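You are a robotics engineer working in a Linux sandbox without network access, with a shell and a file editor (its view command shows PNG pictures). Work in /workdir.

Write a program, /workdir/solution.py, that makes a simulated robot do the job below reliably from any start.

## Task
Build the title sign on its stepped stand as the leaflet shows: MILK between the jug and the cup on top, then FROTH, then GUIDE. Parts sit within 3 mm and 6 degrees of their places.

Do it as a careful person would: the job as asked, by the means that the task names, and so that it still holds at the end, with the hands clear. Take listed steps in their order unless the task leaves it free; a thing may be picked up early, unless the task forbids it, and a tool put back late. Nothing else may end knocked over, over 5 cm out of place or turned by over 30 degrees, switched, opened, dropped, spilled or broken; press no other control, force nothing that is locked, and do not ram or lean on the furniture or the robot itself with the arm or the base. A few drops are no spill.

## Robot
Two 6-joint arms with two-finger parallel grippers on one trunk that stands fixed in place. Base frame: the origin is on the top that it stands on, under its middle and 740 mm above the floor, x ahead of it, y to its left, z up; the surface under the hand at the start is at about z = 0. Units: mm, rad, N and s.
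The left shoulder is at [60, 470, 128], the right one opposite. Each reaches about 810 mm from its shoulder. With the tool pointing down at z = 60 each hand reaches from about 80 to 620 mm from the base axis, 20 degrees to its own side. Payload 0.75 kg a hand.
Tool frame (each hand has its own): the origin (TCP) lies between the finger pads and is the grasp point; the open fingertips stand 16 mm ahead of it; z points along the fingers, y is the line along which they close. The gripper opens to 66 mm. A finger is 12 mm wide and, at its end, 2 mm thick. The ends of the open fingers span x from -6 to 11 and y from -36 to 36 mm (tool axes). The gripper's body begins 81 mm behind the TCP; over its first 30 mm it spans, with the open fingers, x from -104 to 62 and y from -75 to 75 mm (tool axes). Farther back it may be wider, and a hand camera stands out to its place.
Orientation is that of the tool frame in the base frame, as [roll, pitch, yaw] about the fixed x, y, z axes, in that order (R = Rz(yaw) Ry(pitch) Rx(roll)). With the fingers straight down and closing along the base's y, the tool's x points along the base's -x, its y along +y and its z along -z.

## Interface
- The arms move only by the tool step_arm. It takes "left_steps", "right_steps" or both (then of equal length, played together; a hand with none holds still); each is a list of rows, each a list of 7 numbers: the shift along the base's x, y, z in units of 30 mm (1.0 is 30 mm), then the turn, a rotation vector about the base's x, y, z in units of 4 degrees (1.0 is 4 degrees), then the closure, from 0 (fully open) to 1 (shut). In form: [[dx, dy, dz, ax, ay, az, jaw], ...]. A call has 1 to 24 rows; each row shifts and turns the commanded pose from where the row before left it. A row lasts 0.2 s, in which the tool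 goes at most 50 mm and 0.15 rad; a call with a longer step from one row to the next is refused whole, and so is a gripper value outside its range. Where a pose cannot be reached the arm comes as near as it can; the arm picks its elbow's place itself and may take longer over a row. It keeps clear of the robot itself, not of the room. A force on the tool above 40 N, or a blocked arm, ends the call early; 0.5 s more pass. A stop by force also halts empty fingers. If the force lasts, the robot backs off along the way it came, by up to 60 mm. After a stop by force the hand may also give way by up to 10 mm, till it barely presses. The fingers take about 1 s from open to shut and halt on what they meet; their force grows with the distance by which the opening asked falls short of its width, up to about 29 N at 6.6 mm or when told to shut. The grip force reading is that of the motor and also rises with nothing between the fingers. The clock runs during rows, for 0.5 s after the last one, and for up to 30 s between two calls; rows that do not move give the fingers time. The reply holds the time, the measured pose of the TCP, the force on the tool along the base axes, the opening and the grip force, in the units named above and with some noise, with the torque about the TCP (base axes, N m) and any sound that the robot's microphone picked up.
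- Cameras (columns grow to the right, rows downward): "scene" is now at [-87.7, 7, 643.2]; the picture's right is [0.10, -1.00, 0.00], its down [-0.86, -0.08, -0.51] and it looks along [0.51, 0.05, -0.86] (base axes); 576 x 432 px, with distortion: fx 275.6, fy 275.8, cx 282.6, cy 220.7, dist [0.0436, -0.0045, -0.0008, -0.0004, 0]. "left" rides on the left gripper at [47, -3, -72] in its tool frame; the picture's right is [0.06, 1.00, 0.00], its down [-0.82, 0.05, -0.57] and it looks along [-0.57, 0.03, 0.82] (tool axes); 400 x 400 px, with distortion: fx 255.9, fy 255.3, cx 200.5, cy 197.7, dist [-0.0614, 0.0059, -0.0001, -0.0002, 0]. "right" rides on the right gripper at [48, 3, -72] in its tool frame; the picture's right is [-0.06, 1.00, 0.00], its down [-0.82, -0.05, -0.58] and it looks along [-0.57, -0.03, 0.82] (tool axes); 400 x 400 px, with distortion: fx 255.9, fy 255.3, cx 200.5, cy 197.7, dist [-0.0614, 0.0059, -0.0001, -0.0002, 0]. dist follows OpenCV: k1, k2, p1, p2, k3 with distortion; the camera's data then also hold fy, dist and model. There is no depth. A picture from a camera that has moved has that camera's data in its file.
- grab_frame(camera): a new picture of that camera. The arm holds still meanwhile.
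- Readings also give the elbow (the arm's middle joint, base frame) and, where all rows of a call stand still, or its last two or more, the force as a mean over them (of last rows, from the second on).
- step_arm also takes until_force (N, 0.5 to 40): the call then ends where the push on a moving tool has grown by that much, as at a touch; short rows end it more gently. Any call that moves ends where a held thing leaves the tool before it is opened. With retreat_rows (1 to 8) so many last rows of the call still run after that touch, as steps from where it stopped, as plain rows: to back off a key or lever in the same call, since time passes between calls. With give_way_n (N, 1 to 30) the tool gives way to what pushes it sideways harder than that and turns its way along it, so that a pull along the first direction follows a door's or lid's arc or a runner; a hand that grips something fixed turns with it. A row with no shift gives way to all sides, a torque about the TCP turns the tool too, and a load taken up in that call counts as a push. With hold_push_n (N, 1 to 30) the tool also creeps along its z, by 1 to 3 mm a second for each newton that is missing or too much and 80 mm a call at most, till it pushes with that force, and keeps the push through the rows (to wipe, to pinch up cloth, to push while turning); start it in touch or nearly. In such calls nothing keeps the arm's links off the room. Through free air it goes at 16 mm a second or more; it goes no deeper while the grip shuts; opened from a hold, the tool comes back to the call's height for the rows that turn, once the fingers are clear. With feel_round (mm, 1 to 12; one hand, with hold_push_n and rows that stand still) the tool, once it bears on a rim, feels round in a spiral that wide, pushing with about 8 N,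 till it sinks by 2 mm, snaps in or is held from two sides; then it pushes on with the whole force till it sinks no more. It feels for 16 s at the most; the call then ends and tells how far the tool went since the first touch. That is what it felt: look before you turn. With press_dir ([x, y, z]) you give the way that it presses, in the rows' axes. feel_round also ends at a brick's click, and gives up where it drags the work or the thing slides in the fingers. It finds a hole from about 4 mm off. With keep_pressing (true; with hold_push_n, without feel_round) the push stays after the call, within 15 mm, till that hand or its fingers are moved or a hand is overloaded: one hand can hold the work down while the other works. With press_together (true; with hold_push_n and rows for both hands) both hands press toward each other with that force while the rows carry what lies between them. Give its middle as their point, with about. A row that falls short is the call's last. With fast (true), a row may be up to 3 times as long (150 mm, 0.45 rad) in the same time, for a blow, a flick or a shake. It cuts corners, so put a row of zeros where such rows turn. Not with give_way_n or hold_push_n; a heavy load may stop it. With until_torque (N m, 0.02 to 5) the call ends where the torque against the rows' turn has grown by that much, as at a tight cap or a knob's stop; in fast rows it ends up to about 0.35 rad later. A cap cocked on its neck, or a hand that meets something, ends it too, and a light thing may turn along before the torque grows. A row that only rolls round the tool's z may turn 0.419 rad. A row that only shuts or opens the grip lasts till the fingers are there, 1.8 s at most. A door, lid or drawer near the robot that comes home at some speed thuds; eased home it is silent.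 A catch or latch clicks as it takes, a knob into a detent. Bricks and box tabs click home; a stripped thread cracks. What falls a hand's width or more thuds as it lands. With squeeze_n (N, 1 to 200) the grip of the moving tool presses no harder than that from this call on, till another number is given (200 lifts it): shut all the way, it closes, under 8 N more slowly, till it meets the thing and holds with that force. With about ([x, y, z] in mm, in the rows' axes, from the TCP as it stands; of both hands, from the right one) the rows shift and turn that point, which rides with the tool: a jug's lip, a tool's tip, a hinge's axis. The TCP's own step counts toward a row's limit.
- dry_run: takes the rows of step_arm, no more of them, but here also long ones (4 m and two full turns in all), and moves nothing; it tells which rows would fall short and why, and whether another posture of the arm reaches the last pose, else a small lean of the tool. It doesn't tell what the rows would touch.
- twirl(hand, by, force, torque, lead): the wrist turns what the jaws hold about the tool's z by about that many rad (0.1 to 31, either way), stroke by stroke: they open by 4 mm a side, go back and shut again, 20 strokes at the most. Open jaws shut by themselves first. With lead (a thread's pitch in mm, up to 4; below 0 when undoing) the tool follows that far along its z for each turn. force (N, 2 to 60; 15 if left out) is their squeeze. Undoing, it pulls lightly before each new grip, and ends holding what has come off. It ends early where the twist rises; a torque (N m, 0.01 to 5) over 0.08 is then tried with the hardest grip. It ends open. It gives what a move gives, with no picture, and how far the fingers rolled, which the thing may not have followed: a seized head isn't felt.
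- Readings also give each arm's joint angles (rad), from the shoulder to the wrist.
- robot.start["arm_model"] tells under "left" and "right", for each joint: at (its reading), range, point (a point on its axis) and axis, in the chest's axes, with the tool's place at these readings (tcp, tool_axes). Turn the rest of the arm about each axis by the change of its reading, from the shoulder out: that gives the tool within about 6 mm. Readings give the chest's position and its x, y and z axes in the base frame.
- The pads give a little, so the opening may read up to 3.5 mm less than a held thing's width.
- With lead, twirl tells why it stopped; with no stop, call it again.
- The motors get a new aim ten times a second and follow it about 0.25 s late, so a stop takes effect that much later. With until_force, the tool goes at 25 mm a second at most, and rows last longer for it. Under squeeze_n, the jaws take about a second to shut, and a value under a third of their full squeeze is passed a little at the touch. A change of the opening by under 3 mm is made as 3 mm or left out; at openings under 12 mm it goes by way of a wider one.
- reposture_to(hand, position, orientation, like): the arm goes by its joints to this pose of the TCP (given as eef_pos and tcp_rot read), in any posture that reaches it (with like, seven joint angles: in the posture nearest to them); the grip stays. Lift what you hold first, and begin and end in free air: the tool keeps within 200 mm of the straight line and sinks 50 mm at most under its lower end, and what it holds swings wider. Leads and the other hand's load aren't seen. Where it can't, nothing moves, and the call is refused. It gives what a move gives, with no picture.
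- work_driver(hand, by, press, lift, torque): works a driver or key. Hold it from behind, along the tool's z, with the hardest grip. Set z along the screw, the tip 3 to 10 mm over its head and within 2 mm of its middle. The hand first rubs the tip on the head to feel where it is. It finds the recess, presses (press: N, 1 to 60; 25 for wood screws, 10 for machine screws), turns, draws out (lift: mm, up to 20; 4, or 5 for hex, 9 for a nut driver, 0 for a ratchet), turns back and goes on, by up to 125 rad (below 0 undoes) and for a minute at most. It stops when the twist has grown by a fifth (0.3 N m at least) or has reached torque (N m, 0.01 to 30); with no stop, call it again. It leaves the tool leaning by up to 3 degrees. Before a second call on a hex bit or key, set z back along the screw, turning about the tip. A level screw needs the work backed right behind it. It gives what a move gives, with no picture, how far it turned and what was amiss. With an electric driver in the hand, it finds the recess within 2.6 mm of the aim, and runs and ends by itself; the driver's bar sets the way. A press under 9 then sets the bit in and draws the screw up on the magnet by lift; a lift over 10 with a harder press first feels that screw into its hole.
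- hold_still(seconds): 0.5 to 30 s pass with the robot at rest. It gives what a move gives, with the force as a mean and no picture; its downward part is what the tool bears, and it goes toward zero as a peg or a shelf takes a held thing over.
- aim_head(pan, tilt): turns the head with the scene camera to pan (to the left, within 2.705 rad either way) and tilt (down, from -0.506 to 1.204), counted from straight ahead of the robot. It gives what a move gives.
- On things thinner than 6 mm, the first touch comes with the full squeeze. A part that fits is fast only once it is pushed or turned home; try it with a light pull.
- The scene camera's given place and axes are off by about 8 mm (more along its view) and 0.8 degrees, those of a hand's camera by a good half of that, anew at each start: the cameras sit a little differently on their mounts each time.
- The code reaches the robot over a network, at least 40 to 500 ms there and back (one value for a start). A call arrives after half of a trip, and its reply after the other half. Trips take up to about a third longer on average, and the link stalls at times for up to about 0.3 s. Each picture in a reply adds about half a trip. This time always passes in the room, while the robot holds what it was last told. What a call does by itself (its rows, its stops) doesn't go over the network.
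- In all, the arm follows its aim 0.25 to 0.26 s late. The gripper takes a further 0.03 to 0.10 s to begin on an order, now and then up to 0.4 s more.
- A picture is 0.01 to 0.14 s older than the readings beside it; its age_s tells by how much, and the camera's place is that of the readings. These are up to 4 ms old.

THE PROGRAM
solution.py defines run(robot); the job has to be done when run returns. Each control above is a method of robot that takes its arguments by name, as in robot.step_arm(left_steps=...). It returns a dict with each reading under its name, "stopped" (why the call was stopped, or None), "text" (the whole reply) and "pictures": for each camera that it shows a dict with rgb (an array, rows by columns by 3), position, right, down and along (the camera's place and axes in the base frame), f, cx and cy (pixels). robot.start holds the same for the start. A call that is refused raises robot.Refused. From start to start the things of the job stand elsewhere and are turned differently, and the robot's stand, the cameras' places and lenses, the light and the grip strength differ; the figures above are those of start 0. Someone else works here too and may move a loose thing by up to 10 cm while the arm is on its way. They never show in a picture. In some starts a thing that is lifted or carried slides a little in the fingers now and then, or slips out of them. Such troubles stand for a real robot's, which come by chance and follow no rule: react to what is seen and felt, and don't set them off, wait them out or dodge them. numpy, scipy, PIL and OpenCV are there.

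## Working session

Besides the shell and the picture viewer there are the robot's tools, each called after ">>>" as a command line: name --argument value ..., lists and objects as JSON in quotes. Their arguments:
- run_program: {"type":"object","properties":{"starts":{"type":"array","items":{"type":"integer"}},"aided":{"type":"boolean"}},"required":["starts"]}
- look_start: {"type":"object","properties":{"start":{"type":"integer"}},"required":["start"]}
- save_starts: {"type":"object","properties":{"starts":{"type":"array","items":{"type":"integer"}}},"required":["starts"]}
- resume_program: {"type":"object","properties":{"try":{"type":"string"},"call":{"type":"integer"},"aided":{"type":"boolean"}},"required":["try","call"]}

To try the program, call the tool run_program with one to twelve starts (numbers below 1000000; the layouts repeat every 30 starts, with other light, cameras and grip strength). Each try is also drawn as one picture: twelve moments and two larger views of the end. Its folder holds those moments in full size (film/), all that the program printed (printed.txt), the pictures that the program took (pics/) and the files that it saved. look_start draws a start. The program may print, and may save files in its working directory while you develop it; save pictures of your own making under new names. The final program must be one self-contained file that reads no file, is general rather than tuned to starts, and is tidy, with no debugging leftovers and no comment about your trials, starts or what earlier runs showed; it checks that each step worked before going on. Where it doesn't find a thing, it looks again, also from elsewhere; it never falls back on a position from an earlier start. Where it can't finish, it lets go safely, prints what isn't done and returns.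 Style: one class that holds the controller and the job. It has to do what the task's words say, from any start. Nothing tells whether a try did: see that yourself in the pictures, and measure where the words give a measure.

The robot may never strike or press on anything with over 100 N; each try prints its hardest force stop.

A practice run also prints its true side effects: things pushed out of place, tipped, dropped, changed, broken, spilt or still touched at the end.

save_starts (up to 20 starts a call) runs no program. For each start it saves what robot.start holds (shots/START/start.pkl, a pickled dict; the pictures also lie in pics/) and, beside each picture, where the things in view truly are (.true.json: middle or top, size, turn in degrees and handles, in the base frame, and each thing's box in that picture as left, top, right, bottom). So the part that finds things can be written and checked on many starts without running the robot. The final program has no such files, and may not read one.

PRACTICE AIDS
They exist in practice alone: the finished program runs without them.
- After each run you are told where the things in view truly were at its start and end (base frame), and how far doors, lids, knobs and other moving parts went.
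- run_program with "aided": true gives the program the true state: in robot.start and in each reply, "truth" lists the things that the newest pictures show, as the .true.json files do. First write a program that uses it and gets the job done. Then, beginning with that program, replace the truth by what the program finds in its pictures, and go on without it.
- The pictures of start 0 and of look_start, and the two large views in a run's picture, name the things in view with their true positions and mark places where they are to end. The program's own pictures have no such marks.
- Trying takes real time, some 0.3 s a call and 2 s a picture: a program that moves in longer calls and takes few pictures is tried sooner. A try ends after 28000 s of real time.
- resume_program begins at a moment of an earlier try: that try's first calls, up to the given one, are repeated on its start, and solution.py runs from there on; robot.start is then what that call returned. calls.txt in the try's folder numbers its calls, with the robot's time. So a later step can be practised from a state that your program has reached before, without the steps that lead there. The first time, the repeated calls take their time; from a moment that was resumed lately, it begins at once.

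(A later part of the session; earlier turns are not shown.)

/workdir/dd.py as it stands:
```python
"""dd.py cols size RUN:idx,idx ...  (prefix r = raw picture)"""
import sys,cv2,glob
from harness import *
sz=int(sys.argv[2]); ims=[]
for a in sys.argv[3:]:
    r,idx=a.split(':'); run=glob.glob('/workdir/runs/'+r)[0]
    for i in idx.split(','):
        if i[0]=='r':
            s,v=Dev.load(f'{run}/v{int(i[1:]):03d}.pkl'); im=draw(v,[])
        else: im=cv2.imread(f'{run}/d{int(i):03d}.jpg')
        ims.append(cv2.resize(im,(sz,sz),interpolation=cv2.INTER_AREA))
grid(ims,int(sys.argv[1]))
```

>>> run_program --starts '[3,5,6,8,9,13,1001,1021,1034,1035,1036,1037]' --aided true

```text
start 3: the program ran to its end; ended at 1307 s after 667 calls; force stops 0; side effects: none; picture: runs/020_start3/film.png
truly, at the start (base frame, mm): stepped sign stand middle [399.0, 0.0, 59.0], turned -90.0 degrees; five-slot rail middle [141.0, 174.0, 8.0], turned -91.0 degrees; letter g middle [479.0, 220.0, 37.0], turned -120.0 degrees; letter u middle [401.0, -240.0, 38.0], turned -96.0 degrees; letter i middle [454.0, 288.0, 38.0], turned -120.0 degrees; letter d middle [548.0, 339.0, 38.0], turned -120.0 degrees; letter e middle [525.0, 299.0, 38.0], turned -120.0 degrees; five-slot rail middle [113.0, -215.0, 8.0], turned 133.0 degrees; letter f middle [502.0, 260.0, 38.0], turned -120.0 degrees; letter r middle [436.0, -419.0, 29.0], turned -93.0 degrees; letter o middle [452.0, -291.0, 37.0], turned -96.0 degrees; letter t middle [405.0, -194.0, 38.0], turned -96.0 degrees; letter h middle [499.0, 367.0, 38.0], turned -120.0 degrees; six-slot rail middle [281.0, -48.0, 8.0], turned -87.0 degrees; wooden jug picture middle [526.0, -350.0, 29.0], turned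 114.0 degrees; letter m middle [456.0, -246.0, 38.0], turned -96.0 degrees
truly, at the end (base frame, mm): stepped sign stand middle [400.0, 1.0, 59.0], turned -90.0 degrees; five-slot rail middle [395.0, 2.0, 68.0], turned -90.0 degrees; letter g middle [343.0, 83.0, 47.0], turned -90.0 degrees; letter u middle [343.0, 42.0, 48.0], turned -90.0 degrees; letter i middle [343.0, 1.0, 48.0], turned -90.0 degrees; letter d middle [343.0, -40.0, 48.0], turned -89.0 degrees; letter e middle [343.0, -81.0, 48.0], turned -90.0 degrees; five-slot rail middle [343.0, 1.0, 22.0], turned -90.0 degrees; letter f middle [394.0, 83.0, 94.0], turned -90.0 degrees; letter r middle [395.0, 42.0, 94.0], turned -90.0 degrees; letter o middle [395.0, 2.0, 93.0], turned -90.0 degrees; letter t middle [395.0, -39.0, 94.0], turned -90.0 degrees; letter h middle [395.0, -80.0, 94.0], turned -89.0 degrees; six-slot rail middle [447.0, 2.0, 114.0], turned -90.0 degrees; wooden jug picture middle [447.0, 104.0, 140.0], turned -90.0 degrees; letter m middle [447.0, 63.0, 140.0], turned -90.0 degrees
The sign is built.
t 1306.9 calls 667 views 197 cpu 151

start 5: the program ran to its end; ended at 4055 s after 1782 calls; force stops 0; side effects: lm spout was pushed out of place; picture: runs/020_start5/film.png
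truly, at the start (base frame, mm): stepped sign stand middle [408.0, -101.0, 59.0], turned -97.0 degrees; five-slot rail middle [204.0, 136.0, 8.0], turned 160.0 degrees; letter g middle [453.0, 161.0, 37.0], turned -100.0 degrees; letter i middle [406.0, 216.0, 38.0], turned -100.0 degrees; letter d middle [478.0, 297.0, 38.0], turned -100.0 degrees; letter e middle [469.0, 251.0, 38.0], turned -100.0 degrees; five-slot rail middle [166.0, -107.0, 8.0], turned -94.0 degrees; letter f middle [461.0, 206.0, 38.0], turned -100.0 degrees; letter t middle [406.0, -306.0, 38.0], turned -94.0 degrees; letter h middle [423.0, 307.0, 38.0], turned -100.0 degrees; six-slot rail middle [263.0, -167.0, 8.0], turned -95.0 degrees; wooden jug picture middle [546.0, -393.0, 29.0], turned -38.0 degrees; letter i middle [414.0, 262.0, 38.0], turned -100.0 degrees; letter l middle [462.0, -309.0, 38.0], turned -94.0 degrees; letter k middle [398.0, 171.0, 38.0], turned -100.0 degrees; wooden cup picture middle [350.0, -316.0, 23.0], turned -67.0 degrees
truly, at the end (base frame, mm): stepped sign stand middle [405.0, -111.0, 59.0], turned -99.0 degrees; five-slot rail middle [178.0, 174.0, 8.0], turned 60.0 degrees; letter g middle [446.0, 163.0, 37.0], turned -102.0 degrees; letter u middle [400.0, -352.0, 38.0], turned -94.0 degrees; letter i middle [455.0, -96.0, 140.0], turned -98.0 degrees; letter d middle [474.0, 297.0, 38.0], turned -102.0 degrees; letter e middle [465.0, 252.0, 38.0], turned -102.0 degrees; five-slot rail middle [400.0, -110.0, 68.0], turned -98.0 degrees; letter f middle [412.0, -29.0, 94.0], turned -98.0 degrees; letter r middle [461.0, -518.0, 16.0], turned 79.0 degrees; letter o middle [401.0, -109.0, 93.0], turned -98.0 degrees; letter t middle [394.0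, -150.0, 94.0], turned -98.0 degrees; letter h middle [389.0, -191.0, 94.0], turned -99.0 degrees; six-slot rail middle [452.0, -117.0, 114.0], turned 82.0 degrees; wooden jug picture middle [466.0, -16.0, 140.0], turned -99.0 degrees; letter m middle [460.0, -56.0, 140.0], turned -98.0 degrees
Not in place: rail5, R, I, U, D, G, E
t 4054.6 calls 1782 views 557 cpu 363

start 6: the program ran to its end; ended at 1158 s after 719 calls; force stops 0; side effects: none; picture: runs/020_start6/film.png
truly, at the start (base frame, mm): stepped sign stand middle [422.0, 6.0, 59.0], turned -86.0 degrees; five-slot rail middle [104.0, 188.0, 8.0], turned 129.0 degrees; letter g middle [493.0, 232.0, 37.0], turned -84.0 degrees; letter u middle [414.0, -243.0, 38.0], turned -90.0 degrees; letter i middle [432.0, 271.0, 38.0], turned -84.0 degrees; letter d middle [477.0, 369.0, 38.0], turned -84.0 degrees; letter e middle [482.0, 323.0, 38.0], turned -84.0 degrees; five-slot rail middle [152.0, -260.0, 8.0], turned -168.0 degrees; letter f middle [487.0, 278.0, 38.0], turned -84.0 degrees; letter r middle [546.0, -320.0, 29.0], turned -18.0 degrees; letter o middle [470.0, -288.0, 37.0], turned -90.0 degrees; letter t middle [414.0, -197.0, 38.0], turned -90.0 degrees; letter h middle [422.0, 363.0, 38.0], turned -84.0 degrees; six-slot rail middle [274.0, -35.0, 8.0], turned -100.0 degrees; wooden jug picture middle [279.0, -383.0, 29.0], turned 51.0 degrees; letter m middle [470.0, -242.0, 38.0], turned -90.0 degrees
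truly, at the end (base frame, mm): stepped sign stand middle [422.0, 7.0, 59.0], turned -86.0 degrees; five-slot rail middle [365.0, 3.0, 22.0], turned 94.0 degrees; letter g middle [360.0, 85.0, 47.0], turned -85.0 degrees; letter u middle [363.0, 44.0, 48.0], turned -86.0 degrees; letter i middle [467.0, 30.0, 140.0], turned -86.0 degrees; letter d middle [368.0, -38.0, 48.0], turned -86.0 degrees; letter e middle [371.0, -79.0, 48.0], turned -85.0 degrees; five-slot rail middle [417.0, 6.0, 68.0], turned 94.0 degrees; letter f middle [411.0, 88.0, 94.0], turned -86.0 degrees; letter r middle [415.0, 47.0, 94.0], turned -86.0 degrees; letter o middle [417.0, 7.0, 93.0], turned -87.0 degrees; letter t middle [420.0, -34.0, 94.0], turned -86.0 degrees; letter h middle [423.0, -75.0, 94.0], turned -85.0 degrees; six-slot rail middle [469.0, 10.0, 114.0], turned -86.0 degrees; wooden jug picture middle [462.0, 112.0, 140.0], turned -85.0 degrees; letter m middle [465.0, 71.0, 140.0], turned -86.0 degrees
The sign is built.
t 1157.5 calls 719 views 202 cpu 151

start 8: the program ran to its end; ended at 1205 s after 729 calls; force stops 0; side effects: none; picture: runs/020_start8/film.png
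truly, at the start (base frame, mm): stepped sign stand middle [418.0, -103.0, 59.0], turned -89.0 degrees; five-slot rail middle [128.0, -213.0, 8.0], turned -92.0 degrees; letter g middle [484.0, 173.0, 37.0], turned -68.0 degrees; letter u middle [387.0, -342.0, 38.0], turned -90.0 degrees; letter i middle [414.0, 194.0, 38.0], turned -68.0 degrees; letter d middle [431.0, 301.0, 38.0], turned -68.0 degrees; letter e middle [449.0, 258.0, 38.0], turned -68.0 degrees; five-slot rail middle [227.0, -174.0, 8.0], turned -91.0 degrees; letter f middle [466.0, 216.0, 38.0], turned -68.0 degrees; letter o middle [443.0, -388.0, 37.0], turned -90.0 degrees; letter t middle [387.0, -296.0, 38.0], turned -90.0 degrees; letter h middle [379.0, 279.0, 38.0], turned -68.0 degrees; six-slot rail middle [286.0, -129.0, 8.0], turned -92.0 degrees; wooden jug picture middle [315.0, -377.0, 29.0], turned -7.0 degrees; letter m middle [443.0, -342.0, 38.0], turned -90.0 degrees; letter i middle [397.0, 237.0, 38.0], turned -68.0 degrees
truly, at the end (base frame, mm): stepped sign stand middle [418.0, -102.0, 59.0], turned -89.0 degrees; five-slot rail middle [414.0, -102.0, 68.0], turned -89.0 degrees; letter g middle [360.0, -21.0, 47.0], turned -89.0 degrees; letter u middle [360.0, -62.0, 48.0], turned -89.0 degrees; letter i middle [465.0, -81.0, 140.0], turned -89.0 degrees; letter d middle [361.0, -145.0, 48.0], turned -89.0 degrees; letter e middle [361.0, -185.0, 48.0], turned -89.0 degrees; five-slot rail middle [361.0, -103.0, 22.0], turned -89.0 degrees; letter f middle [413.0, -20.0, 94.0], turned -89.0 degrees; letter r middle [413.0, -61.0, 94.0], turned -89.0 degrees; letter o middle [414.0, -102.0, 93.0], turned -90.0 degrees; letter t middle [414.0, -143.0, 94.0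], turned -89.0 degrees; letter h middle [415.0, -184.0, 94.0], turned -89.0 degrees; six-slot rail middle [465.0, -102.0, 114.0], turned -89.0 degrees; wooden jug picture middle [464.0, 1.0, 140.0], turned -89.0 degrees; letter m middle [465.0, -40.0, 140.0], turned -89.0 degrees
The sign is built.
t 1205.3 calls 729 views 212 cpu 156

start 9: the program ran to its end; ended at 1264 s after 748 calls; force stops 0; side effects: none; picture: runs/020_start9/film.png
truly, at the start (base frame, mm): stepped sign stand middle [403.0, -55.0, 59.0], turned -91.0 degrees; five-slot rail middle [329.0, 257.0, 8.0], turned -96.0 degrees; letter g middle [495.0, 169.0, 37.0], turned -109.0 degrees; letter u middle [383.0, -286.0, 38.0], turned -94.0 degrees; letter i middle [458.0, 231.0, 38.0], turned -109.0 degrees; letter d middle [541.0, 299.0, 38.0], turned -109.0 degrees; letter e middle [526.0, 256.0, 38.0], turned -109.0 degrees; five-slot rail middle [139.0, -161.0, 8.0], turned 57.0 degrees; letter f middle [511.0, 212.0, 38.0], turned -109.0 degrees; letter r middle [554.0, -483.0, 29.0], turned -49.0 degrees; letter o middle [435.0, -335.0, 37.0], turned -94.0 degrees; letter t middle [386.0, -240.0, 38.0], turned -94.0 degrees; letter h middle [488.0, 318.0, 38.0], turned -109.0 degrees; six-slot rail middle [275.0, -40.0, 8.0], turned -90.0 degrees; wooden jug picture middle [329.0, -422.0, 29.0], turned -112.0 degrees; letter m middle [439.0, -290.0, 38.0], turned -94.0 degrees
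truly, at the end (base frame, mm): stepped sign stand middle [402.0, -55.0, 59.0], turned -91.0 degrees; five-slot rail middle [397.0, -55.0, 68.0], turned -91.0 degrees; letter g middle [347.0, 28.0, 47.0], turned -91.0 degrees; letter u middle [346.0, -13.0, 48.0], turned -92.0 degrees; letter i middle [449.0, -36.0, 140.0], turned -91.0 degrees; letter d middle [344.0, -95.0, 48.0], turned -90.0 degrees; letter e middle [344.0, -136.0, 48.0], turned -91.0 degrees; five-slot rail middle [345.0, -54.0, 22.0], turned 89.0 degrees; letter f middle [399.0, 27.0, 94.0], turned -91.0 degrees; letter r middle [398.0, -14.0, 94.0], turned -92.0 degrees; letter o middle [397.0, -55.0, 93.0], turned -91.0 degrees; letter t middle [396.0, -96.0, 94.0], turned -91.0 degrees; letter h middle [395.0, -137.0, 94.0], turned -91.0 degrees; six-slot rail middle [449.0, -56.0, 114.0], turned -91.0 degrees; wooden jug picture middle [451.0, 47.0, 140.0], turned -91.0 degrees; letter m middle [450.0, 6.0, 140.0], turned -91.0 degrees
The sign is built.
t 1264.2 calls 748 views 208 cpu 156

start 13: the program ran to its end; ended at 1662 s after 869 calls; force stops 0; side effects: none; picture: runs/020_start13/film.png
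truly, at the start (base frame, mm): stepped sign stand middle [419.0, -91.0, 59.0], turned -86.0 degrees; five-slot rail middle [129.0, 50.0, 8.0], turned -83.0 degrees; letter g middle [484.0, 150.0, 37.0], turned -129.0 degrees; letter u middle [387.0, -342.0, 38.0], turned -90.0 degrees; letter i middle [469.0, 221.0, 38.0], turned -129.0 degrees; letter d middle [570.0, 257.0, 38.0], turned -129.0 degrees; letter e middle [541.0, 222.0, 38.0], turned -129.0 degrees; five-slot rail middle [242.0, -463.0, 8.0], turned -92.0 degrees; letter f middle [513.0, 186.0, 38.0], turned -129.0 degrees; letter r middle [443.0, -434.0, 38.0], turned -90.0 degrees; letter o middle [443.0, -388.0, 37.0], turned -90.0 degrees; letter t middle [387.0, -296.0, 38.0], turned -90.0 degrees; letter h middle [527.0, 293.0, 38.0], turned -129.0 degrees; six-slot rail middle [283.0, -62.0, 8.0], turned -82.0 degrees; wooden jug picture middle [531.0, -329.0, 29.0], turned -112.0 degrees; letter m middle [443.0, -342.0, 38.0], turned -90.0 degrees
truly, at the end (base frame, mm): stepped sign stand middle [420.0, -90.0, 59.0], turned -86.0 degrees; five-slot rail middle [362.0, -94.0, 22.0], turned -86.0 degrees; letter g middle [356.0, -12.0, 47.0], turned -86.0 degrees; letter u middle [359.0, -53.0, 48.0], turned -86.0 degrees; letter i middle [362.0, -94.0, 48.0], turned -86.0 degrees; letter d middle [365.0, -135.0, 48.0], turned -86.0 degrees; letter e middle [368.0, -176.0, 48.0], turned -86.0 degrees; five-slot rail middle [414.0, -91.0, 68.0], turned 94.0 degrees; letter f middle [409.0, -9.0, 94.0], turned -86.0 degrees; letter r middle [411.0, -50.0, 94.0], turned -86.0 degrees; letter o middle [414.0, -91.0, 93.0], turned -86.0 degrees; letter t middle [417.0, -132.0, 94.0],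 turned -86.0 degrees; letter h middle [420.0, -173.0, 94.0], turned -86.0 degrees; six-slot rail middle [466.0, -87.0, 114.0], turned 94.0 degrees; wooden jug picture middle [459.0, 16.0, 140.0], turned -86.0 degrees; letter m middle [462.0, -26.0, 140.0], turned -86.0 degrees
The sign is built.
t 1662.2 calls 869 views 225 cpu 161

start 1001: the program ran to its end; ended at 873 s after 515 calls; force stops 0; side effects: none; picture: runs/020_start1001/film.png
truly, at the start (base frame, mm): stepped sign stand middle [362.0, -30.0, 59.0], turned -84.0 degrees; five-slot rail middle [105.0, 40.0, 8.0], turned -89.0 degrees; letter g middle [430.0, 197.0, 37.0], turned -117.0 degrees; letter u middle [304.0, -281.0, 38.0], turned -99.0 degrees; letter i middle [401.0, 264.0, 38.0], turned -117.0 degrees; letter d middle [492.0, 321.0, 38.0], turned -117.0 degrees; letter e middle [471.0, 280.0, 38.0], turned -117.0 degrees; five-slot rail middle [94.0, -334.0, 8.0], turned 9.0 degrees; letter f middle [451.0, 239.0, 38.0], turned -117.0 degrees; letter r middle [415.0, -342.0, 29.0], turned 107.0 degrees; letter o middle [353.0, -335.0, 37.0], turned -99.0 degrees; letter t middle [312.0, -236.0, 38.0], turned -99.0 degrees; letter h middle [442.0, 346.0, 38.0], turned -117.0 degrees; six-slot rail middle [219.0, 63.0, 8.0], turned -99.0 degrees; wooden jug picture middle [186.0, -134.0, 29.0], turned -179.0 degrees; letter m middle [360.0, -290.0, 38.0], turned -99.0 degrees
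truly, at the end (base frame, mm): stepped sign stand middle [362.0, -30.0, 59.0], turned -84.0 degrees; five-slot rail middle [306.0, -37.0, 22.0], turned -84.0 degrees; letter g middle [296.0, 50.0, 53.0], turned -84.0 degrees; letter u middle [300.0, -283.0, 38.0], turned -99.0 degrees; letter i middle [407.0, -6.0, 140.0], turned -84.0 degrees; letter d middle [310.0, -78.0, 48.0], turned -84.0 degrees; letter e middle [466.0, 281.0, 38.0], turned -117.0 degrees; five-slot rail middle [357.0, -31.0, 68.0], turned -84.0 degrees; letter f middle [285.0, 196.0, 6.0], turned -15.0 degrees; letter r middle [230.0, 48.0, 6.0], turned -50.0 degrees; letter o middle [236.0, -18.0, 6.0], turned 36.0 degrees; letter t middle [308.0, -237.0, 38.0], turned -99.0 degrees; letter h middle [398.0, 414.0, 6.0], turned 106.0 degrees; six-slot rail middle [409.0, -26.0, 114.0], turned -85.0 degrees; wooden jug picture middle [234.0, -120.0, 6.0], turned -97.0 degrees; letter m middle [403.0, 36.0, 140.0], turned -85.0 degrees
t 872.9 calls 515 views 131 cpu 103

start 1021: the program ran to its end; ended at 930 s after 445 calls; force stops 0; side effects: none; picture: runs/020_start1021/film.png
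truly, at the start (base frame, mm): stepped sign stand middle [426.0, -98.0, 59.0], turned -92.0 degrees; five-slot rail middle [215.0, 70.0, 8.0], turned -90.0 degrees; letter g middle [384.0, 149.0, 37.0], turned -94.0 degrees; letter u middle [392.0, -345.0, 38.0], turned -86.0 degrees; letter i middle [331.0, 199.0, 38.0], turned -94.0 degrees; letter d middle [394.0, 287.0, 38.0], turned -94.0 degrees; letter e middle [390.0, 241.0, 38.0], turned -94.0 degrees; five-slot rail middle [117.0, -104.0, 8.0], turned -101.0 degrees; letter f middle [387.0, 195.0, 38.0], turned -94.0 degrees; letter r middle [411.0, -508.0, 29.0], turned -136.0 degrees; letter o middle [451.0, -387.0, 37.0], turned -86.0 degrees; letter t middle [389.0, -299.0, 38.0], turned -86.0 degrees; letter h middle [338.0, 291.0, 38.0], turned -94.0 degrees; six-slot rail middle [296.0, -124.0, 8.0], turned -93.0 degrees; wooden jug picture middle [244.0, -264.0, 29.0], turned 104.0 degrees; letter m middle [448.0, -341.0, 38.0], turned -86.0 degrees
truly, at the end (base frame, mm): stepped sign stand middle [427.0, -98.0, 59.0], turned -92.0 degrees; five-slot rail middle [421.0, -98.0, 68.0], turned -92.0 degrees; letter g middle [398.0, 196.0, 36.0], turned 87.0 degrees; letter u middle [388.0, -346.0, 38.0], turned -85.0 degrees; letter i middle [328.0, 201.0, 38.0], turned -94.0 degrees; letter d middle [368.0, -166.0, 46.0], turned 85.0 degrees; letter e middle [386.0, 243.0, 38.0], turned -94.0 degrees; five-slot rail middle [370.0, -96.0, 22.0], turned -92.0 degrees; letter f middle [347.0, 78.0, 6.0], turned 36.0 degrees; letter r middle [502.0, -321.0, 6.0], turned 56.0 degrees; letter o middle [421.0, -130.0, 92.0], turned 90.0 degrees; letter t middle [385.0, -300.0, 38.0], turned -86.0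 degrees; letter h middle [334.0, 292.0, 38.0], turned -94.0 degrees; six-slot rail middle [474.0, -99.0, 114.0], turned -92.0 degrees; wooden jug picture middle [477.0, 3.0, 140.0], turned -92.0 degrees; letter m middle [476.0, -37.0, 140.0], turned -93.0 degrees
t 930.0 calls 445 views 141 cpu 117

start 1034: the program ran to its end; ended at 863 s after 436 calls; force stops 0; side effects: none; picture: runs/020_start1034/film.png
truly, at the start (base frame, mm): stepped sign stand middle [306.0, -6.0, 59.0], turned -87.0 degrees; five-slot rail middle [82.0, 205.0, 8.0], turned -77.0 degrees; letter g middle [360.0, 253.0, 37.0], turned -86.0 degrees; letter u middle [264.0, -244.0, 38.0], turned -86.0 degrees; letter i middle [301.0, 295.0, 38.0], turned -86.0 degrees; letter d middle [351.0, 391.0, 38.0], turned -86.0 degrees; letter e middle [354.0, 345.0, 38.0], turned -86.0 degrees; five-slot rail middle [69.0, -214.0, 8.0], turned 88.0 degrees; letter f middle [357.0, 299.0, 38.0], turned -86.0 degrees; letter r middle [362.0, -413.0, 29.0], turned -144.0 degrees; letter o middle [323.0, -286.0, 37.0], turned -86.0 degrees; letter t middle [261.0, -198.0, 38.0], turned -86.0 degrees; letter h middle [295.0, 387.0, 38.0], turned -86.0 degrees; six-slot rail middle [168.0, 149.0, 8.0], turned -85.0 degrees; wooden jug picture middle [490.0, -286.0, 29.0], turned -86.0 degrees; letter m middle [320.0, -240.0, 38.0], turned -86.0 degrees
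truly, at the end (base frame, mm): stepped sign stand middle [306.0, -6.0, 59.0], turned -87.0 degrees; five-slot rail middle [300.0, -6.0, 68.0], turned -87.0 degrees; letter g middle [210.0, 69.0, 27.0], turned -86.0 degrees; letter u middle [262.0, -245.0, 38.0], turned -87.0 degrees; letter i middle [352.0, 18.0, 140.0], turned -86.0 degrees; letter d middle [399.0, 390.0, 6.0], turned 99.0 degrees; letter e middle [349.0, 346.0, 38.0], turned -86.0 degrees; five-slot rail middle [249.0, -9.0, 22.0], turned 93.0 degrees; letter f middle [23.0, 174.0, 16.0], turned 40.0 degrees; letter r middle [167.0, 83.0, 6.0], turned 48.0 degrees; letter o middle [213.0, 104.0, 22.0], turned -87.0 degrees; letter t middle [260.0, -199.0, 38.0], turned -87.0 degrees; letter h middle [358.0, 479.0, 16.0], turned 59.0 degrees; six-slot rail middle [353.0, -3.0, 114.0], turned -87.0 degrees; wooden jug picture middle [506.0, -285.0, 6.0], turned -88.0 degrees; letter m middle [350.0, 59.0, 140.0], turned -88.0 degrees
t 862.9 calls 436 views 131 cpu 97

start 1035: the program ran to its end; ended at 740 s after 407 calls; force stops 0; side effects: none; picture: runs/020_start1035/film.png
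truly, at the start (base frame, mm): stepped sign stand middle [351.0, -78.0, 59.0], turned -91.0 degrees; five-slot rail middle [119.0, 200.0, 8.0], turned 32.0 degrees; letter g middle [483.0, 165.0, 37.0], turned -78.0 degrees; letter u middle [359.0, -317.0, 38.0], turned -84.0 degrees; letter i middle [418.0, 199.0, 38.0], turned -78.0 degrees; letter d middle [454.0, 300.0, 38.0], turned -78.0 degrees; letter e middle [464.0, 255.0, 38.0], turned -78.0 degrees; five-slot rail middle [59.0, -191.0, 8.0], turned 50.0 degrees; letter f middle [473.0, 210.0, 38.0], turned -78.0 degrees; letter r middle [512.0, -416.0, 29.0], turned -118.0 degrees; letter o middle [419.0, -358.0, 37.0], turned -84.0 degrees; letter t middle [354.0, -272.0, 38.0], turned -84.0 degrees; letter h middle [400.0, 289.0, 38.0], turned -78.0 degrees; six-slot rail middle [213.0, -55.0, 8.0], turned -82.0 degrees; wooden jug picture middle [495.0, -476.0, 29.0], turned -40.0 degrees; letter m middle [415.0, -312.0, 38.0], turned -84.0 degrees
truly, at the end (base frame, mm): stepped sign stand middle [351.0, -77.0, 59.0], turned -91.0 degrees; five-slot rail middle [345.0, -77.0, 68.0], turned 89.0 degrees; letter g middle [456.0, 187.0, 48.0], turned -77.0 degrees; letter u middle [357.0, -318.0, 38.0], turned -85.0 degrees; letter i middle [417.0, 199.0, 38.0], turned -77.0 degrees; letter d middle [372.0, 262.0, 16.0], turned 180.0 degrees; letter e middle [460.0, 257.0, 38.0], turned -78.0 degrees; five-slot rail middle [293.0, -76.0, 22.0], turned -91.0 degrees; letter f middle [472.0, 211.0, 38.0], turned -77.0 degrees; letter r middle [314.0, -37.0, 45.0], turned 11.0 degrees; letter o middle [346.0, -77.0, 93.0], turned -92.0 degrees; letter t middle [353.0, -272.0, 38.0], turned -85.0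 degrees; letter h middle [452.0, 2.0, 17.0], turned 160.0 degrees; six-slot rail middle [398.0, -78.0, 114.0], turned 88.0 degrees; wooden jug picture middle [163.0, -52.0, 6.0], turned -52.0 degrees; letter m middle [400.0, -16.0, 140.0], turned -92.0 degrees
t 739.5 calls 407 views 128 cpu 98

start 1036: the program ran to its end; ended at 866 s after 433 calls; force stops 0; side effects: none; picture: runs/020_start1036/film.png
truly, at the start (base frame, mm): stepped sign stand middle [388.0, -93.0, 59.0], turned -90.0 degrees; five-slot rail middle [131.0, 148.0, 8.0], turned 16.0 degrees; letter g middle [453.0, 114.0, 37.0], turned -112.0 degrees; letter u middle [390.0, -333.0, 38.0], turned -93.0 degrees; letter i middle [419.0, 178.0, 38.0], turned -112.0 degrees; letter d middle [506.0, 242.0, 38.0], turned -112.0 degrees; letter e middle [488.0, 199.0, 38.0], turned -112.0 degrees; five-slot rail middle [96.0, -195.0, 8.0], turned 108.0 degrees; letter f middle [471.0, 156.0, 38.0], turned -112.0 degrees; letter r middle [442.0, -427.0, 38.0], turned -93.0 degrees; letter o middle [444.0, -381.0, 37.0], turned -93.0 degrees; letter t middle [392.0, -287.0, 38.0], turned -93.0 degrees; letter h middle [454.0, 263.0, 38.0], turned -112.0 degrees; six-slot rail middle [235.0, -83.0, 8.0], turned -82.0 degrees; wooden jug picture middle [239.0, -254.0, 29.0], turned 18.0 degrees; letter m middle [446.0, -335.0, 38.0], turned -93.0 degrees
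truly, at the end (base frame, mm): stepped sign stand middle [387.0, -95.0, 59.0], turned -91.0 degrees; five-slot rail middle [217.0, 138.0, 8.0], turned -150.0 degrees; letter g middle [453.0, 115.0, 37.0], turned -112.0 degrees; letter u middle [388.0, -333.0, 38.0], turned -92.0 degrees; letter i middle [418.0, 178.0, 38.0], turned -112.0 degrees; letter d middle [504.0, 242.0, 38.0], turned -112.0 degrees; letter e middle [487.0, 200.0, 38.0], turned -112.0 degrees; five-slot rail middle [331.0, -93.0, 22.0], turned 89.0 degrees; letter f middle [470.0, 157.0, 38.0], turned -112.0 degrees; letter t middle [389.0, -287.0, 38.0], turned -92.0 degrees; letter h middle [452.0, 263.0, 38.0], turned -112.0 degrees; six-slot rail middle [435.0, -95.0, 114.0], turned 89.0 degrees; wooden jug picture middle [239.0, -254.0, 29.0], turned 18.0 degrees; letter m middle [436.0, -34.0, 140.0], turned -92.0 degrees; letter i middle [435.0, -75.0, 140.0], turned -92.0 degrees; letter l middle [434.0, -116.0, 140.0], turned -92.0 degrees
on.py", line 2259, in build
    s.arm_drop(rs); s.hints=[]; s.persist(s.fill,seat,True,tries=1)
                                ~~~~~~~~~^^^^^^^^^^^^^^^^^^^^^^^^^^
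  File "solution.py", line 2090, in persist
    step(*arguments)
    ~~~~^^^^^^^^^^^^
  File "solution.py", line 2039, in fill
    move = self.plan(seat)
  File "solution.py", line 2211, in plan
    t0=time.process_time(); s.dump('plan%03d'%s.n); m=super().plan(seat); s.seat=seat
                                                      ~~~~~~~~~~~~^^^^^^
  File "solution.py", line 1759, in plan
    ends = self.ways(self.seating_cost, product(self.arms, grips, parts[:1], self.seat_poses(seat)), seat)
                                                                             ~~~~~~~~~~~~~~~^^^^^^
  File "solution.py", line 1667, in seat_poses
    rail = self.placed[row, None]
           ~~~~~~~~~~~^^^^^^^^^^^
KeyError: (1, None)

t 866.1 calls 433 views 102 cpu 96

start 1037: the program ran to its end; ended at 874 s after 472 calls; force stops 0; side effects: none; picture: runs/020_start1037/film.png
truly, at the start (base frame, mm): stepped sign stand middle [348.0, -33.0, 59.0], turned -95.0 degrees; five-slot rail middle [151.0, 245.0, 8.0], turned 145.0 degrees; letter g middle [414.0, 204.0, 37.0], turned -85.0 degrees; letter u middle [383.0, -329.0, 38.0], turned -86.0 degrees; letter i middle [354.0, 244.0, 38.0], turned -85.0 degrees; letter d middle [401.0, 341.0, 38.0], turned -85.0 degrees; letter e middle [405.0, 295.0, 38.0], turned -85.0 degrees; five-slot rail middle [60.0, -221.0, 8.0], turned -80.0 degrees; letter f middle [410.0, 249.0, 38.0], turned -85.0 degrees; letter r middle [413.0, -524.0, 29.0], turned -54.0 degrees; letter o middle [442.0, -371.0, 37.0], turned -86.0 degrees; letter t middle [380.0, -283.0, 38.0], turned -86.0 degrees; letter h middle [345.0, 336.0, 38.0], turned -85.0 degrees; six-slot rail middle [215.0, -43.0, 8.0],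 turned -89.0 degrees; wooden jug picture middle [204.0, -288.0, 29.0], turned 89.0 degrees; letter m middle [439.0, -326.0, 38.0], turned -86.0 degrees
truly, at the end (base frame, mm): stepped sign stand middle [347.0, -32.0, 59.0], turned -96.0 degrees; five-slot rail middle [342.0, -32.0, 68.0], turned 85.0 degrees; letter g middle [384.0, 133.0, 18.0], turned 99.0 degrees; letter u middle [382.0, -329.0, 38.0], turned -87.0 degrees; letter i middle [352.0, 246.0, 38.0], turned -85.0 degrees; letter d middle [309.0, 210.0, 6.0], turned -170.0 degrees; letter e middle [404.0, 296.0, 38.0], turned -85.0 degrees; five-slot rail middle [290.0, -27.0, 22.0], turned -96.0 degrees; letter f middle [242.0, -2.0, 6.0], turned -15.0 degrees; letter r middle [345.0, -214.0, 6.0], turned -63.0 degrees; letter o middle [357.0, 8.0, 82.0], turned -18.0 degrees; letter t middle [380.0, -283.0, 38.0], turned -87.0 degrees; letter h middle [292.0, 370.0, 6.0], turned 159.0 degrees; six-slot rail middle [394.0, -37.0, 114.0], turned -96.0 degrees; wooden jug picture middle [386.0, 138.0, 6.0], turned -160.0 degrees; letter m middle [400.0, 25.0, 140.0], turned -96.0 degrees
t 873.4 calls 472 views 132 cpu 98
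```

```bash
cd /workdir; python st.py '020_start[36-9]' '!|o|\?' | cut -c1-170; python st.py 020_start13 '!|o|\?' | cut -c1-170; python st.py 020_start5 'rail|R ' | cut -c1-200 | head -24; python st.py 020_start1036 'rail' | cut -c1-200
```

```text
== 020_start3
c50 v20 rail5 r f1/0: 12 o12 o8 o2 2 =.82
c84 v28 rail5 l f-1/10: 7 o1 1 =.88
c114 v36 rail6 l f-1/20: 12 o5 o0 1 =.88
c144 v43 I l f-1/30: 7 4 o4 6 2 o1 =.77
c181 v52 L r f1/30: 6 1 o-0 =.84
c213 v60 M r f1/38: 12 o8 0 =.75
c238 v68 K l f-1/38: 12 o5 1 =.71
c289 v81 jug l f-1/10: 6 2 o1 =.68
c344 v97 O r f1/20: ?held.54@101 6 1 o1 =.64
c419 v118 T r f1/10: !something is in the way of the@124
c447 v128 T r f1/10: 8 2 o1 =.66
c624 v181 E l f-1/20: 2 -0 =.75 !sign is built.@196 !1306.9 calls 667 views 197 cpu 151@196
== 020_start6
c58 v20 rail5 l f-1/0: 6 o0 0 =.82
c96 v28 rail5 r f-1/10: 13 o11 o6 o6 o3 o2 4 5 o3 o2 2 =.83
c147 v39 rail6 l f-1/20: !something is in the way of the@44
c174 v47 rail6 l f-1/20: 13 o12 o6 o2 1 =.84
c195 v52 I l f-1/30: ?held.54@55 6 1 =.67
c220 v59 L r f1/38: ?held.50@64 6 1 o0 =.87
c301 v80 K l f-1/38: 4 1 o0 =.68
c346 v93 jug l f-1/10: ?held.45@99 12 o7 1 =.74
c378 v101 cup r f1/20: ?held.53@106 ?held.48@107 8 o5 1 =.67
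c407 v109 O r f1/20: ?held.54@112 ?held.54@115 6 0 =.73
c454 v122 R l f-1/10: 12 o6 0 =.80
c485 v130 T r f1/20: 3 1 o1 =.82
c513 v138 F l f-1/10: ?held.52@142 8 o8 1 =.82
c569 v154 I l f-1/10: 8 o7 0 =.77
c626 v170 D l f-1/10: ?held.53@174 6 0 =.75
c651 v178 G l f-1/20: ?held.54@182 ?held.48@184 6 -0 =.76
c677 v186 E l f-1/20: 4 1 =.78 !sign is built.@201 !1157.5 calls 719 views 202 cpu 151@201
== 020_start8
c52 v20 rail5 r f1/0: 7 o2 1 =.82
c79 v28 rail5 r f1/0: 7 o3 o1 1 =.82
c109 v36 rail6 r f1/10: 10 o6 o3 o2 2 =.81
c187 v55 L r f1/20: 6 1 o0 =.85
c289 v84 jug r f1/38: ?st.29@88 !the stand is not where it was@88
c308 v92 jug r f1/38: 10 o6 10 o0 =.78
c328 v97 cup r f1/38: ?held.54@101 ?held.48@102 ?held.50@103 6 0 =.74
c356 v105 O r f1/0: 7 2 o2 =.77
c384 v113 R r f-1/10: 9 o8 2 o1 =.77
c418 v121 T r f1/0: 6 1 o0 =.80
c447 v129 F l f-1/30: 6 1 o1 =.91
c500 v142 H r f1/10: 4 1 o1 =.76
c529 v150 I l f-1/30: !something is in the way of the@156
c600 v173 D l f-1/38: 8 2 o1 =.80
c629 v181 G l f-1/10: 11 o7 12 o12 6 1 =.83
c684 v196 E r f-1/10: 5 0 =.83 !sign is built.@211 !1205.3 calls 729 views 212 cpu 156@211
== 020_start9
c45 v18 rail5 r f1/0: 12 o12 o11 o5 o0 -0 =.88
c82 v26 rail5 l f-1/20: 12 o4 o3 o3 o3 o3 5 7 o3 o3 o3 o3 o3 5 =.86
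c137 v37 rail6 r f1/10: 5 o0 0 =.87
c191 v51 L r f1/20: 7 2 o1 =.83
c218 v59 M r f1/38: 12 o9 o4 1 =.89
c305 v85 jug l f-1/30: ?held.53@91 6 1 =.79
c333 v93 cup r f-1/0: ?held.53@98 6 1 o1 =.66
c361 v101 O r f1/10: 5 1 o2 =.88
c542 v151 I l f-1/20: 8 1 o1 =.79
c604 v167 D l f-1/20: ?D.54@169 6 1 =.76
c649 v180 G l f1/0: 2 2 o2 =.78
c676 v188 E l f-1/30: 11 o10 o5 10 o10 9 o7 11 o11 3 -0 =.79 !sign is built.@207 !1264.2 calls 748 views 208 cpu 156@207
== 020_start13
c62 v18 rail5 r f1/0: 7 o1 0 =.80
c107 v26 rail5 r f1/0: 10 o5 o3 o2 2 =.80
c144 v34 rail6 r f-1/10: 5 o1 1 =.81
c191 v46 I r f1/30: 8 o7 0 =.79
c222 v53 L r f1/20: 6 1 o0 =.82
c300 v74 K r f1/10: 11 o4 -0 =.77
c333 v82 jug r f1/38: 12 o12 o12 11 o5 -0 =.84
c370 v91 cup r f1/0: !something is in the way of the@93
c389 v96 cup r f-1/10: 8 2 o1 =.58
c417 v104 O r f1/0: ?held.54@108 6 2 o2 =.78
c444 v112 R r SPOT f-1/20: ?held.50@115 -0
c493 v125 T r f1/0: 8 o9 o8 1 =.77
c520 v133 F l f-1/20: 7 1 o1 =.80
c658 v170 D l f-1/31: ?D.53@171 10 o9 o9 12 o11 o4 11 o11 12 o11 o3 11 o11 5 1 !out of reach@182
c732 v185 D r f-1/0: ?held.53@189 8 6 o5 ?held.40@193 11 o8 2 o-1 =.70
c771 v195 G l f-1/30: ?held.50@201 5 0 =.72
c800 v203 E l SPOT f-1/0: ?held.53@206 -0
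c820 v208 E r f-1/10: 10 o9 o8 5 -1 =.81 !sign is built.@224 !1662.2 calls 869 views 225 cpu 161@224
== 020_start5
c87 v33 rail5 r f1/0: STOP97 !the part slipped out of the fingers@35
c105 v38 rail5 r f-1/0: !out of reach@39
c115 v42 rail5 l f-1/20: 12 o8 o4 o3 o2 6 8 o3 o2 6 7 o3 o3 o2 6 14 o13 o12 o12 o12 o10 8 !the rail does not go over its@59
c204 v62 rail5 l f-1/20: 13 o12 o12 o12 o12 o12 11 6 o4 o4 o4 o4 o4 7 11 o9 o6 o4 o3 o3 6 7 o2 6 !the rail does not go over its@77
c290 v81 rail5 l f-1/20: 13 o6 o3 o3 o3 o3 7 12 o6 o3 o3 o3 o3 6 13 o9 o3 o2 6 13 o7 o4 o3 o3 o3 8 !the rail does not go over its@95
c383 v99 rail5 l SPOT f-1/20: 0
c392 v101 rail5 l f1/20: 10 o6 o5 o5 o5 o5 7 7 o5 o6 o5 o6 o5 8 13 o12 o12 o7 o5 o5 8 10 o6 o5 o4 o5 o4 8 !the rail does not go over its@118
c507 v118 rail5 l SPOT f1/20: -0
c517 v120 rail5 r f1/0: 8 o2 2 =.85
c547 v128 rail6 r f1/0: 8 o2 0 =.87
c776 v192 O r f1/0: 5 1 o2 =.84 !the R cannot be found@225 !the R cannot be found@252 !the R cannot be found@279 !the R cannot be found@307 !searching: no place to look from@328 !the R cannot be found
c1311 v380 H r f1/10: 3 1 =.84 !noplan rail5@395
c1419 v419 R l SPOT f1/12: ?R.04@420 !the R is not where it was@420 !searching: no place to look from@438 !searching: no place to look from@438 !the R cannot be found@445 !searching: no place to look 
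== 020_start1036
c45 v17 rail5 r f1/0: ?ra.12@18 !the rail5 is not where it was@18
c59 v21 rail5 r f-1/0: 12 o12 o6 o2 0 =.74
c94 v29 rail5 l f-1/20: 9 o7 o7 o7 o7 o7 9 8 o7 o6 o6 o6 o7 8 13 o13 o13 o8 o8 o7 9 8 o7 o7 o6 o6 o6 8 !the rail does not go over its@46
c197 v50 rail5 l f-1/20: 9 o8 o8 o7 o7 o7 9 11 o10 o10 o9 o8 o9 9 14 o13 o13 o13 o13 o13 13 ?held.48@60 14 o13 o13 o14 o12 o12 13 !the rail does not go over its@64 1
c299 v66 rail6 r f1/0: 13 o5 o1 1 =.84
```

```bash
cd /workdir && grep -A52 "PLAN c94 " runs/020_start1036/log.txt | grep -v "confirm\|settle" | cut -c1-105 | head -36; grep -A30 "PLAN c115 " runs/020_start5/log.txt | grep "PLAN\|press\|held"| cut -c1-105 | head -14
```

```text
PLAN c94 t193 (1, None) rail5 left final cost 5.1 f-1 lean 20 at [-40.   0.   5.] cpu 0.5
     take rail5 left (130 151 -0 y-164 t0) w28 cost 2.6 
  view 30 l take c98 t206 sc 0.88 [ 0.8 -0.9 -1.6 -0.2  0.  -0. ] low:
  view 31 l take c100 t208 sc 0.84 [ 0.3 -0.2 -0.4 -0.   0.1  0. ] low:
     shut 27.3
     held 0.81 [0.1 0.3 0.6 0.4 0.1 0.4]
  view 33 l check c107 t218 sc 0.83 [ 0.  -0.5  0.5  0.1  0.  -0.1] low:
     held 0.73 [-0.  -0.2  0.   0.   0.1 -0.1]
  view 34 l check c109 t220 sc 0.83 [ 0.4 -0.1  0.   0.1 -0.  -0.2] low:
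     held 0.71 [-0.5 -0.1  0.3 -0.1  0.1  0.1]
  view 35 l check c111 t222 sc 0.77 [ 0.4  0.2 -0.2  0.1  0.1  0. ] low:
     held 0.64 [ 0.   0.  -0.1  0.1 -0.   0. ]
     press1 [ 0. -0.  5.] -> [ 0.3 -0.3  8.9  4.2 -0.  -0.2]
     press9 [ 1.5 -0.   1.9] -> [-0.  -0.4  7.4  4.1  0.2  0.2]
     press9 [ 3.  -0.   0.4] -> [-0.   0.1  7.2  4.1  0.1  0.3]
     press9 [ 4.5 -0.   0.2] -> [1.1 0.7 7.  4.1 0.4 0.6]
     press9 [ 3. -0. -0.] -> [0.9 0.4 7.  4.2 0.1 0.4]
     press9 [ 1.5 -0.   0. ] -> [ 1.2  0.5  7.1  4.2 -0.   0.5]
     press1 [-0.  -0.   1.1] -> [ 1.1  1.7  9.2  3.  -0.3  0.3]
  view 36 l seat_rail c128 t265 sc 0.50 [-0.4 -0.7  0.1  0.2 -0.2  0.2] low: stand 0.48/141 R 0.47/38 rai
     held 0.68 [-0.3 -0.3 -2.  -0.1  2.1 -0.4]
  view 37 l seat_rail c130 t268 sc 0.74 [ 0.2  0.2 -0.   0.   0.1 -0.2] low: R 0.48/37
     held 0.65 [-0.1  0.1  0.2 -0.3 -0.2  0.1]
  view 38 l check c132 t270 sc 0.75 [0.2 0.2 0.  0.  0.  0. ] low: R 0.47/36
     held 0.70 [-0.1  0.1  0.1 -0.   0.1  0.1]
     press1 [ 0. -0.  5.] -> [ 0.8 -0.8  7.9  4.1 -0.3 -0.2]
     press9 [ 1.5 -0.   0.9] -> [ 0.6 -0.6  6.8  4.3  0.1 -0. ]
     press9 [ 3.   0.  -0.2] -> [ 0.2 -0.1  6.4  4.2  0.4  0.2]
     press9 [ 4.5  0.  -0.6] -> [ 0.9 -0.2  6.2  4.1  0.5  0.2]
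     press9 [ 3.   0.  -0.8] -> [ 1.  -0.2  6.5  4.2  0.2  0.1]
     press9 [ 1.5  0.  -0.5] -> [ 1.2 -0.3  6.6  4.3 -0.  -0.1]
     press1 [ 0.  -0.   0.6] -> [ 1.   0.8  8.4  3.  -0.1 -0.2]
  view 39 l seat_rail c146 t310 sc 0.51 [-0.2 -0.5  0.2  0.1  0.   0. ] low: stand 0.46/137 R 0.49/36
     held 0.69 [-0.4 -0.1 -1.5  0.1  1.4 -0.1]
  view 40 l seat_rail c148 t313 sc 0.78 [ 0.3  0.2  0.1 -0.1  0.2 -0.2] low: R 0.43/34
     held 0.65 [-0.3 -0.2  0.4  0.1 -0.2 -0.1]
PLAN c115 t292 (2, None) rail5 left final cost 3.3 f-1 lean 20 at [-20.   0.   5.] cpu 0.7
     held 0.82 [-0.3  0.1  0.6 -0.  -0.8  0.2]
     held 0.76 [-0.1 -0.   0.1 -0.1  0.  -0. ]
     held 0.74 [ 0.1 -0.1 -0.1 -0.2 -0.  -0. ]
     held 0.71 [ 0.1 -0.1 -0.1 -0.1 -0.   0. ]
     press1 [ 0. -0.  5.] -> [ 0.8  1.2 11.7  4.3 -0.5  0.2]
     press9 [ 1.5 -0.   4.7] -> [ 0.5  0.4  7.7  4.  -0.2 -0. ]
     press9 [3.  0.  0.7] -> [0.5 0.3 3.5 4.  0.3 0.1]
     press9 [ 4.5 -0.  -3.5] -> [1.  0.6 2.6 4.  0.3 0.7]
     press9 [ 3.  -0.  -4.4] -> [1.  0.6 2.5 4.  0.2 0.8]
     press1 [ 0.  0. -3.] -> [ 1.1  0.9  5.8  2.5 -0.2  0.6]
     held 0.67 [ 0.1 -0.  -0.1  0.4 -0.5 -0.6]
```

```bash
cd /workdir && python dd.py 3 420 020_start1036:32,35,36,37 020_start5:48,49
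```

```text
(no output)
```

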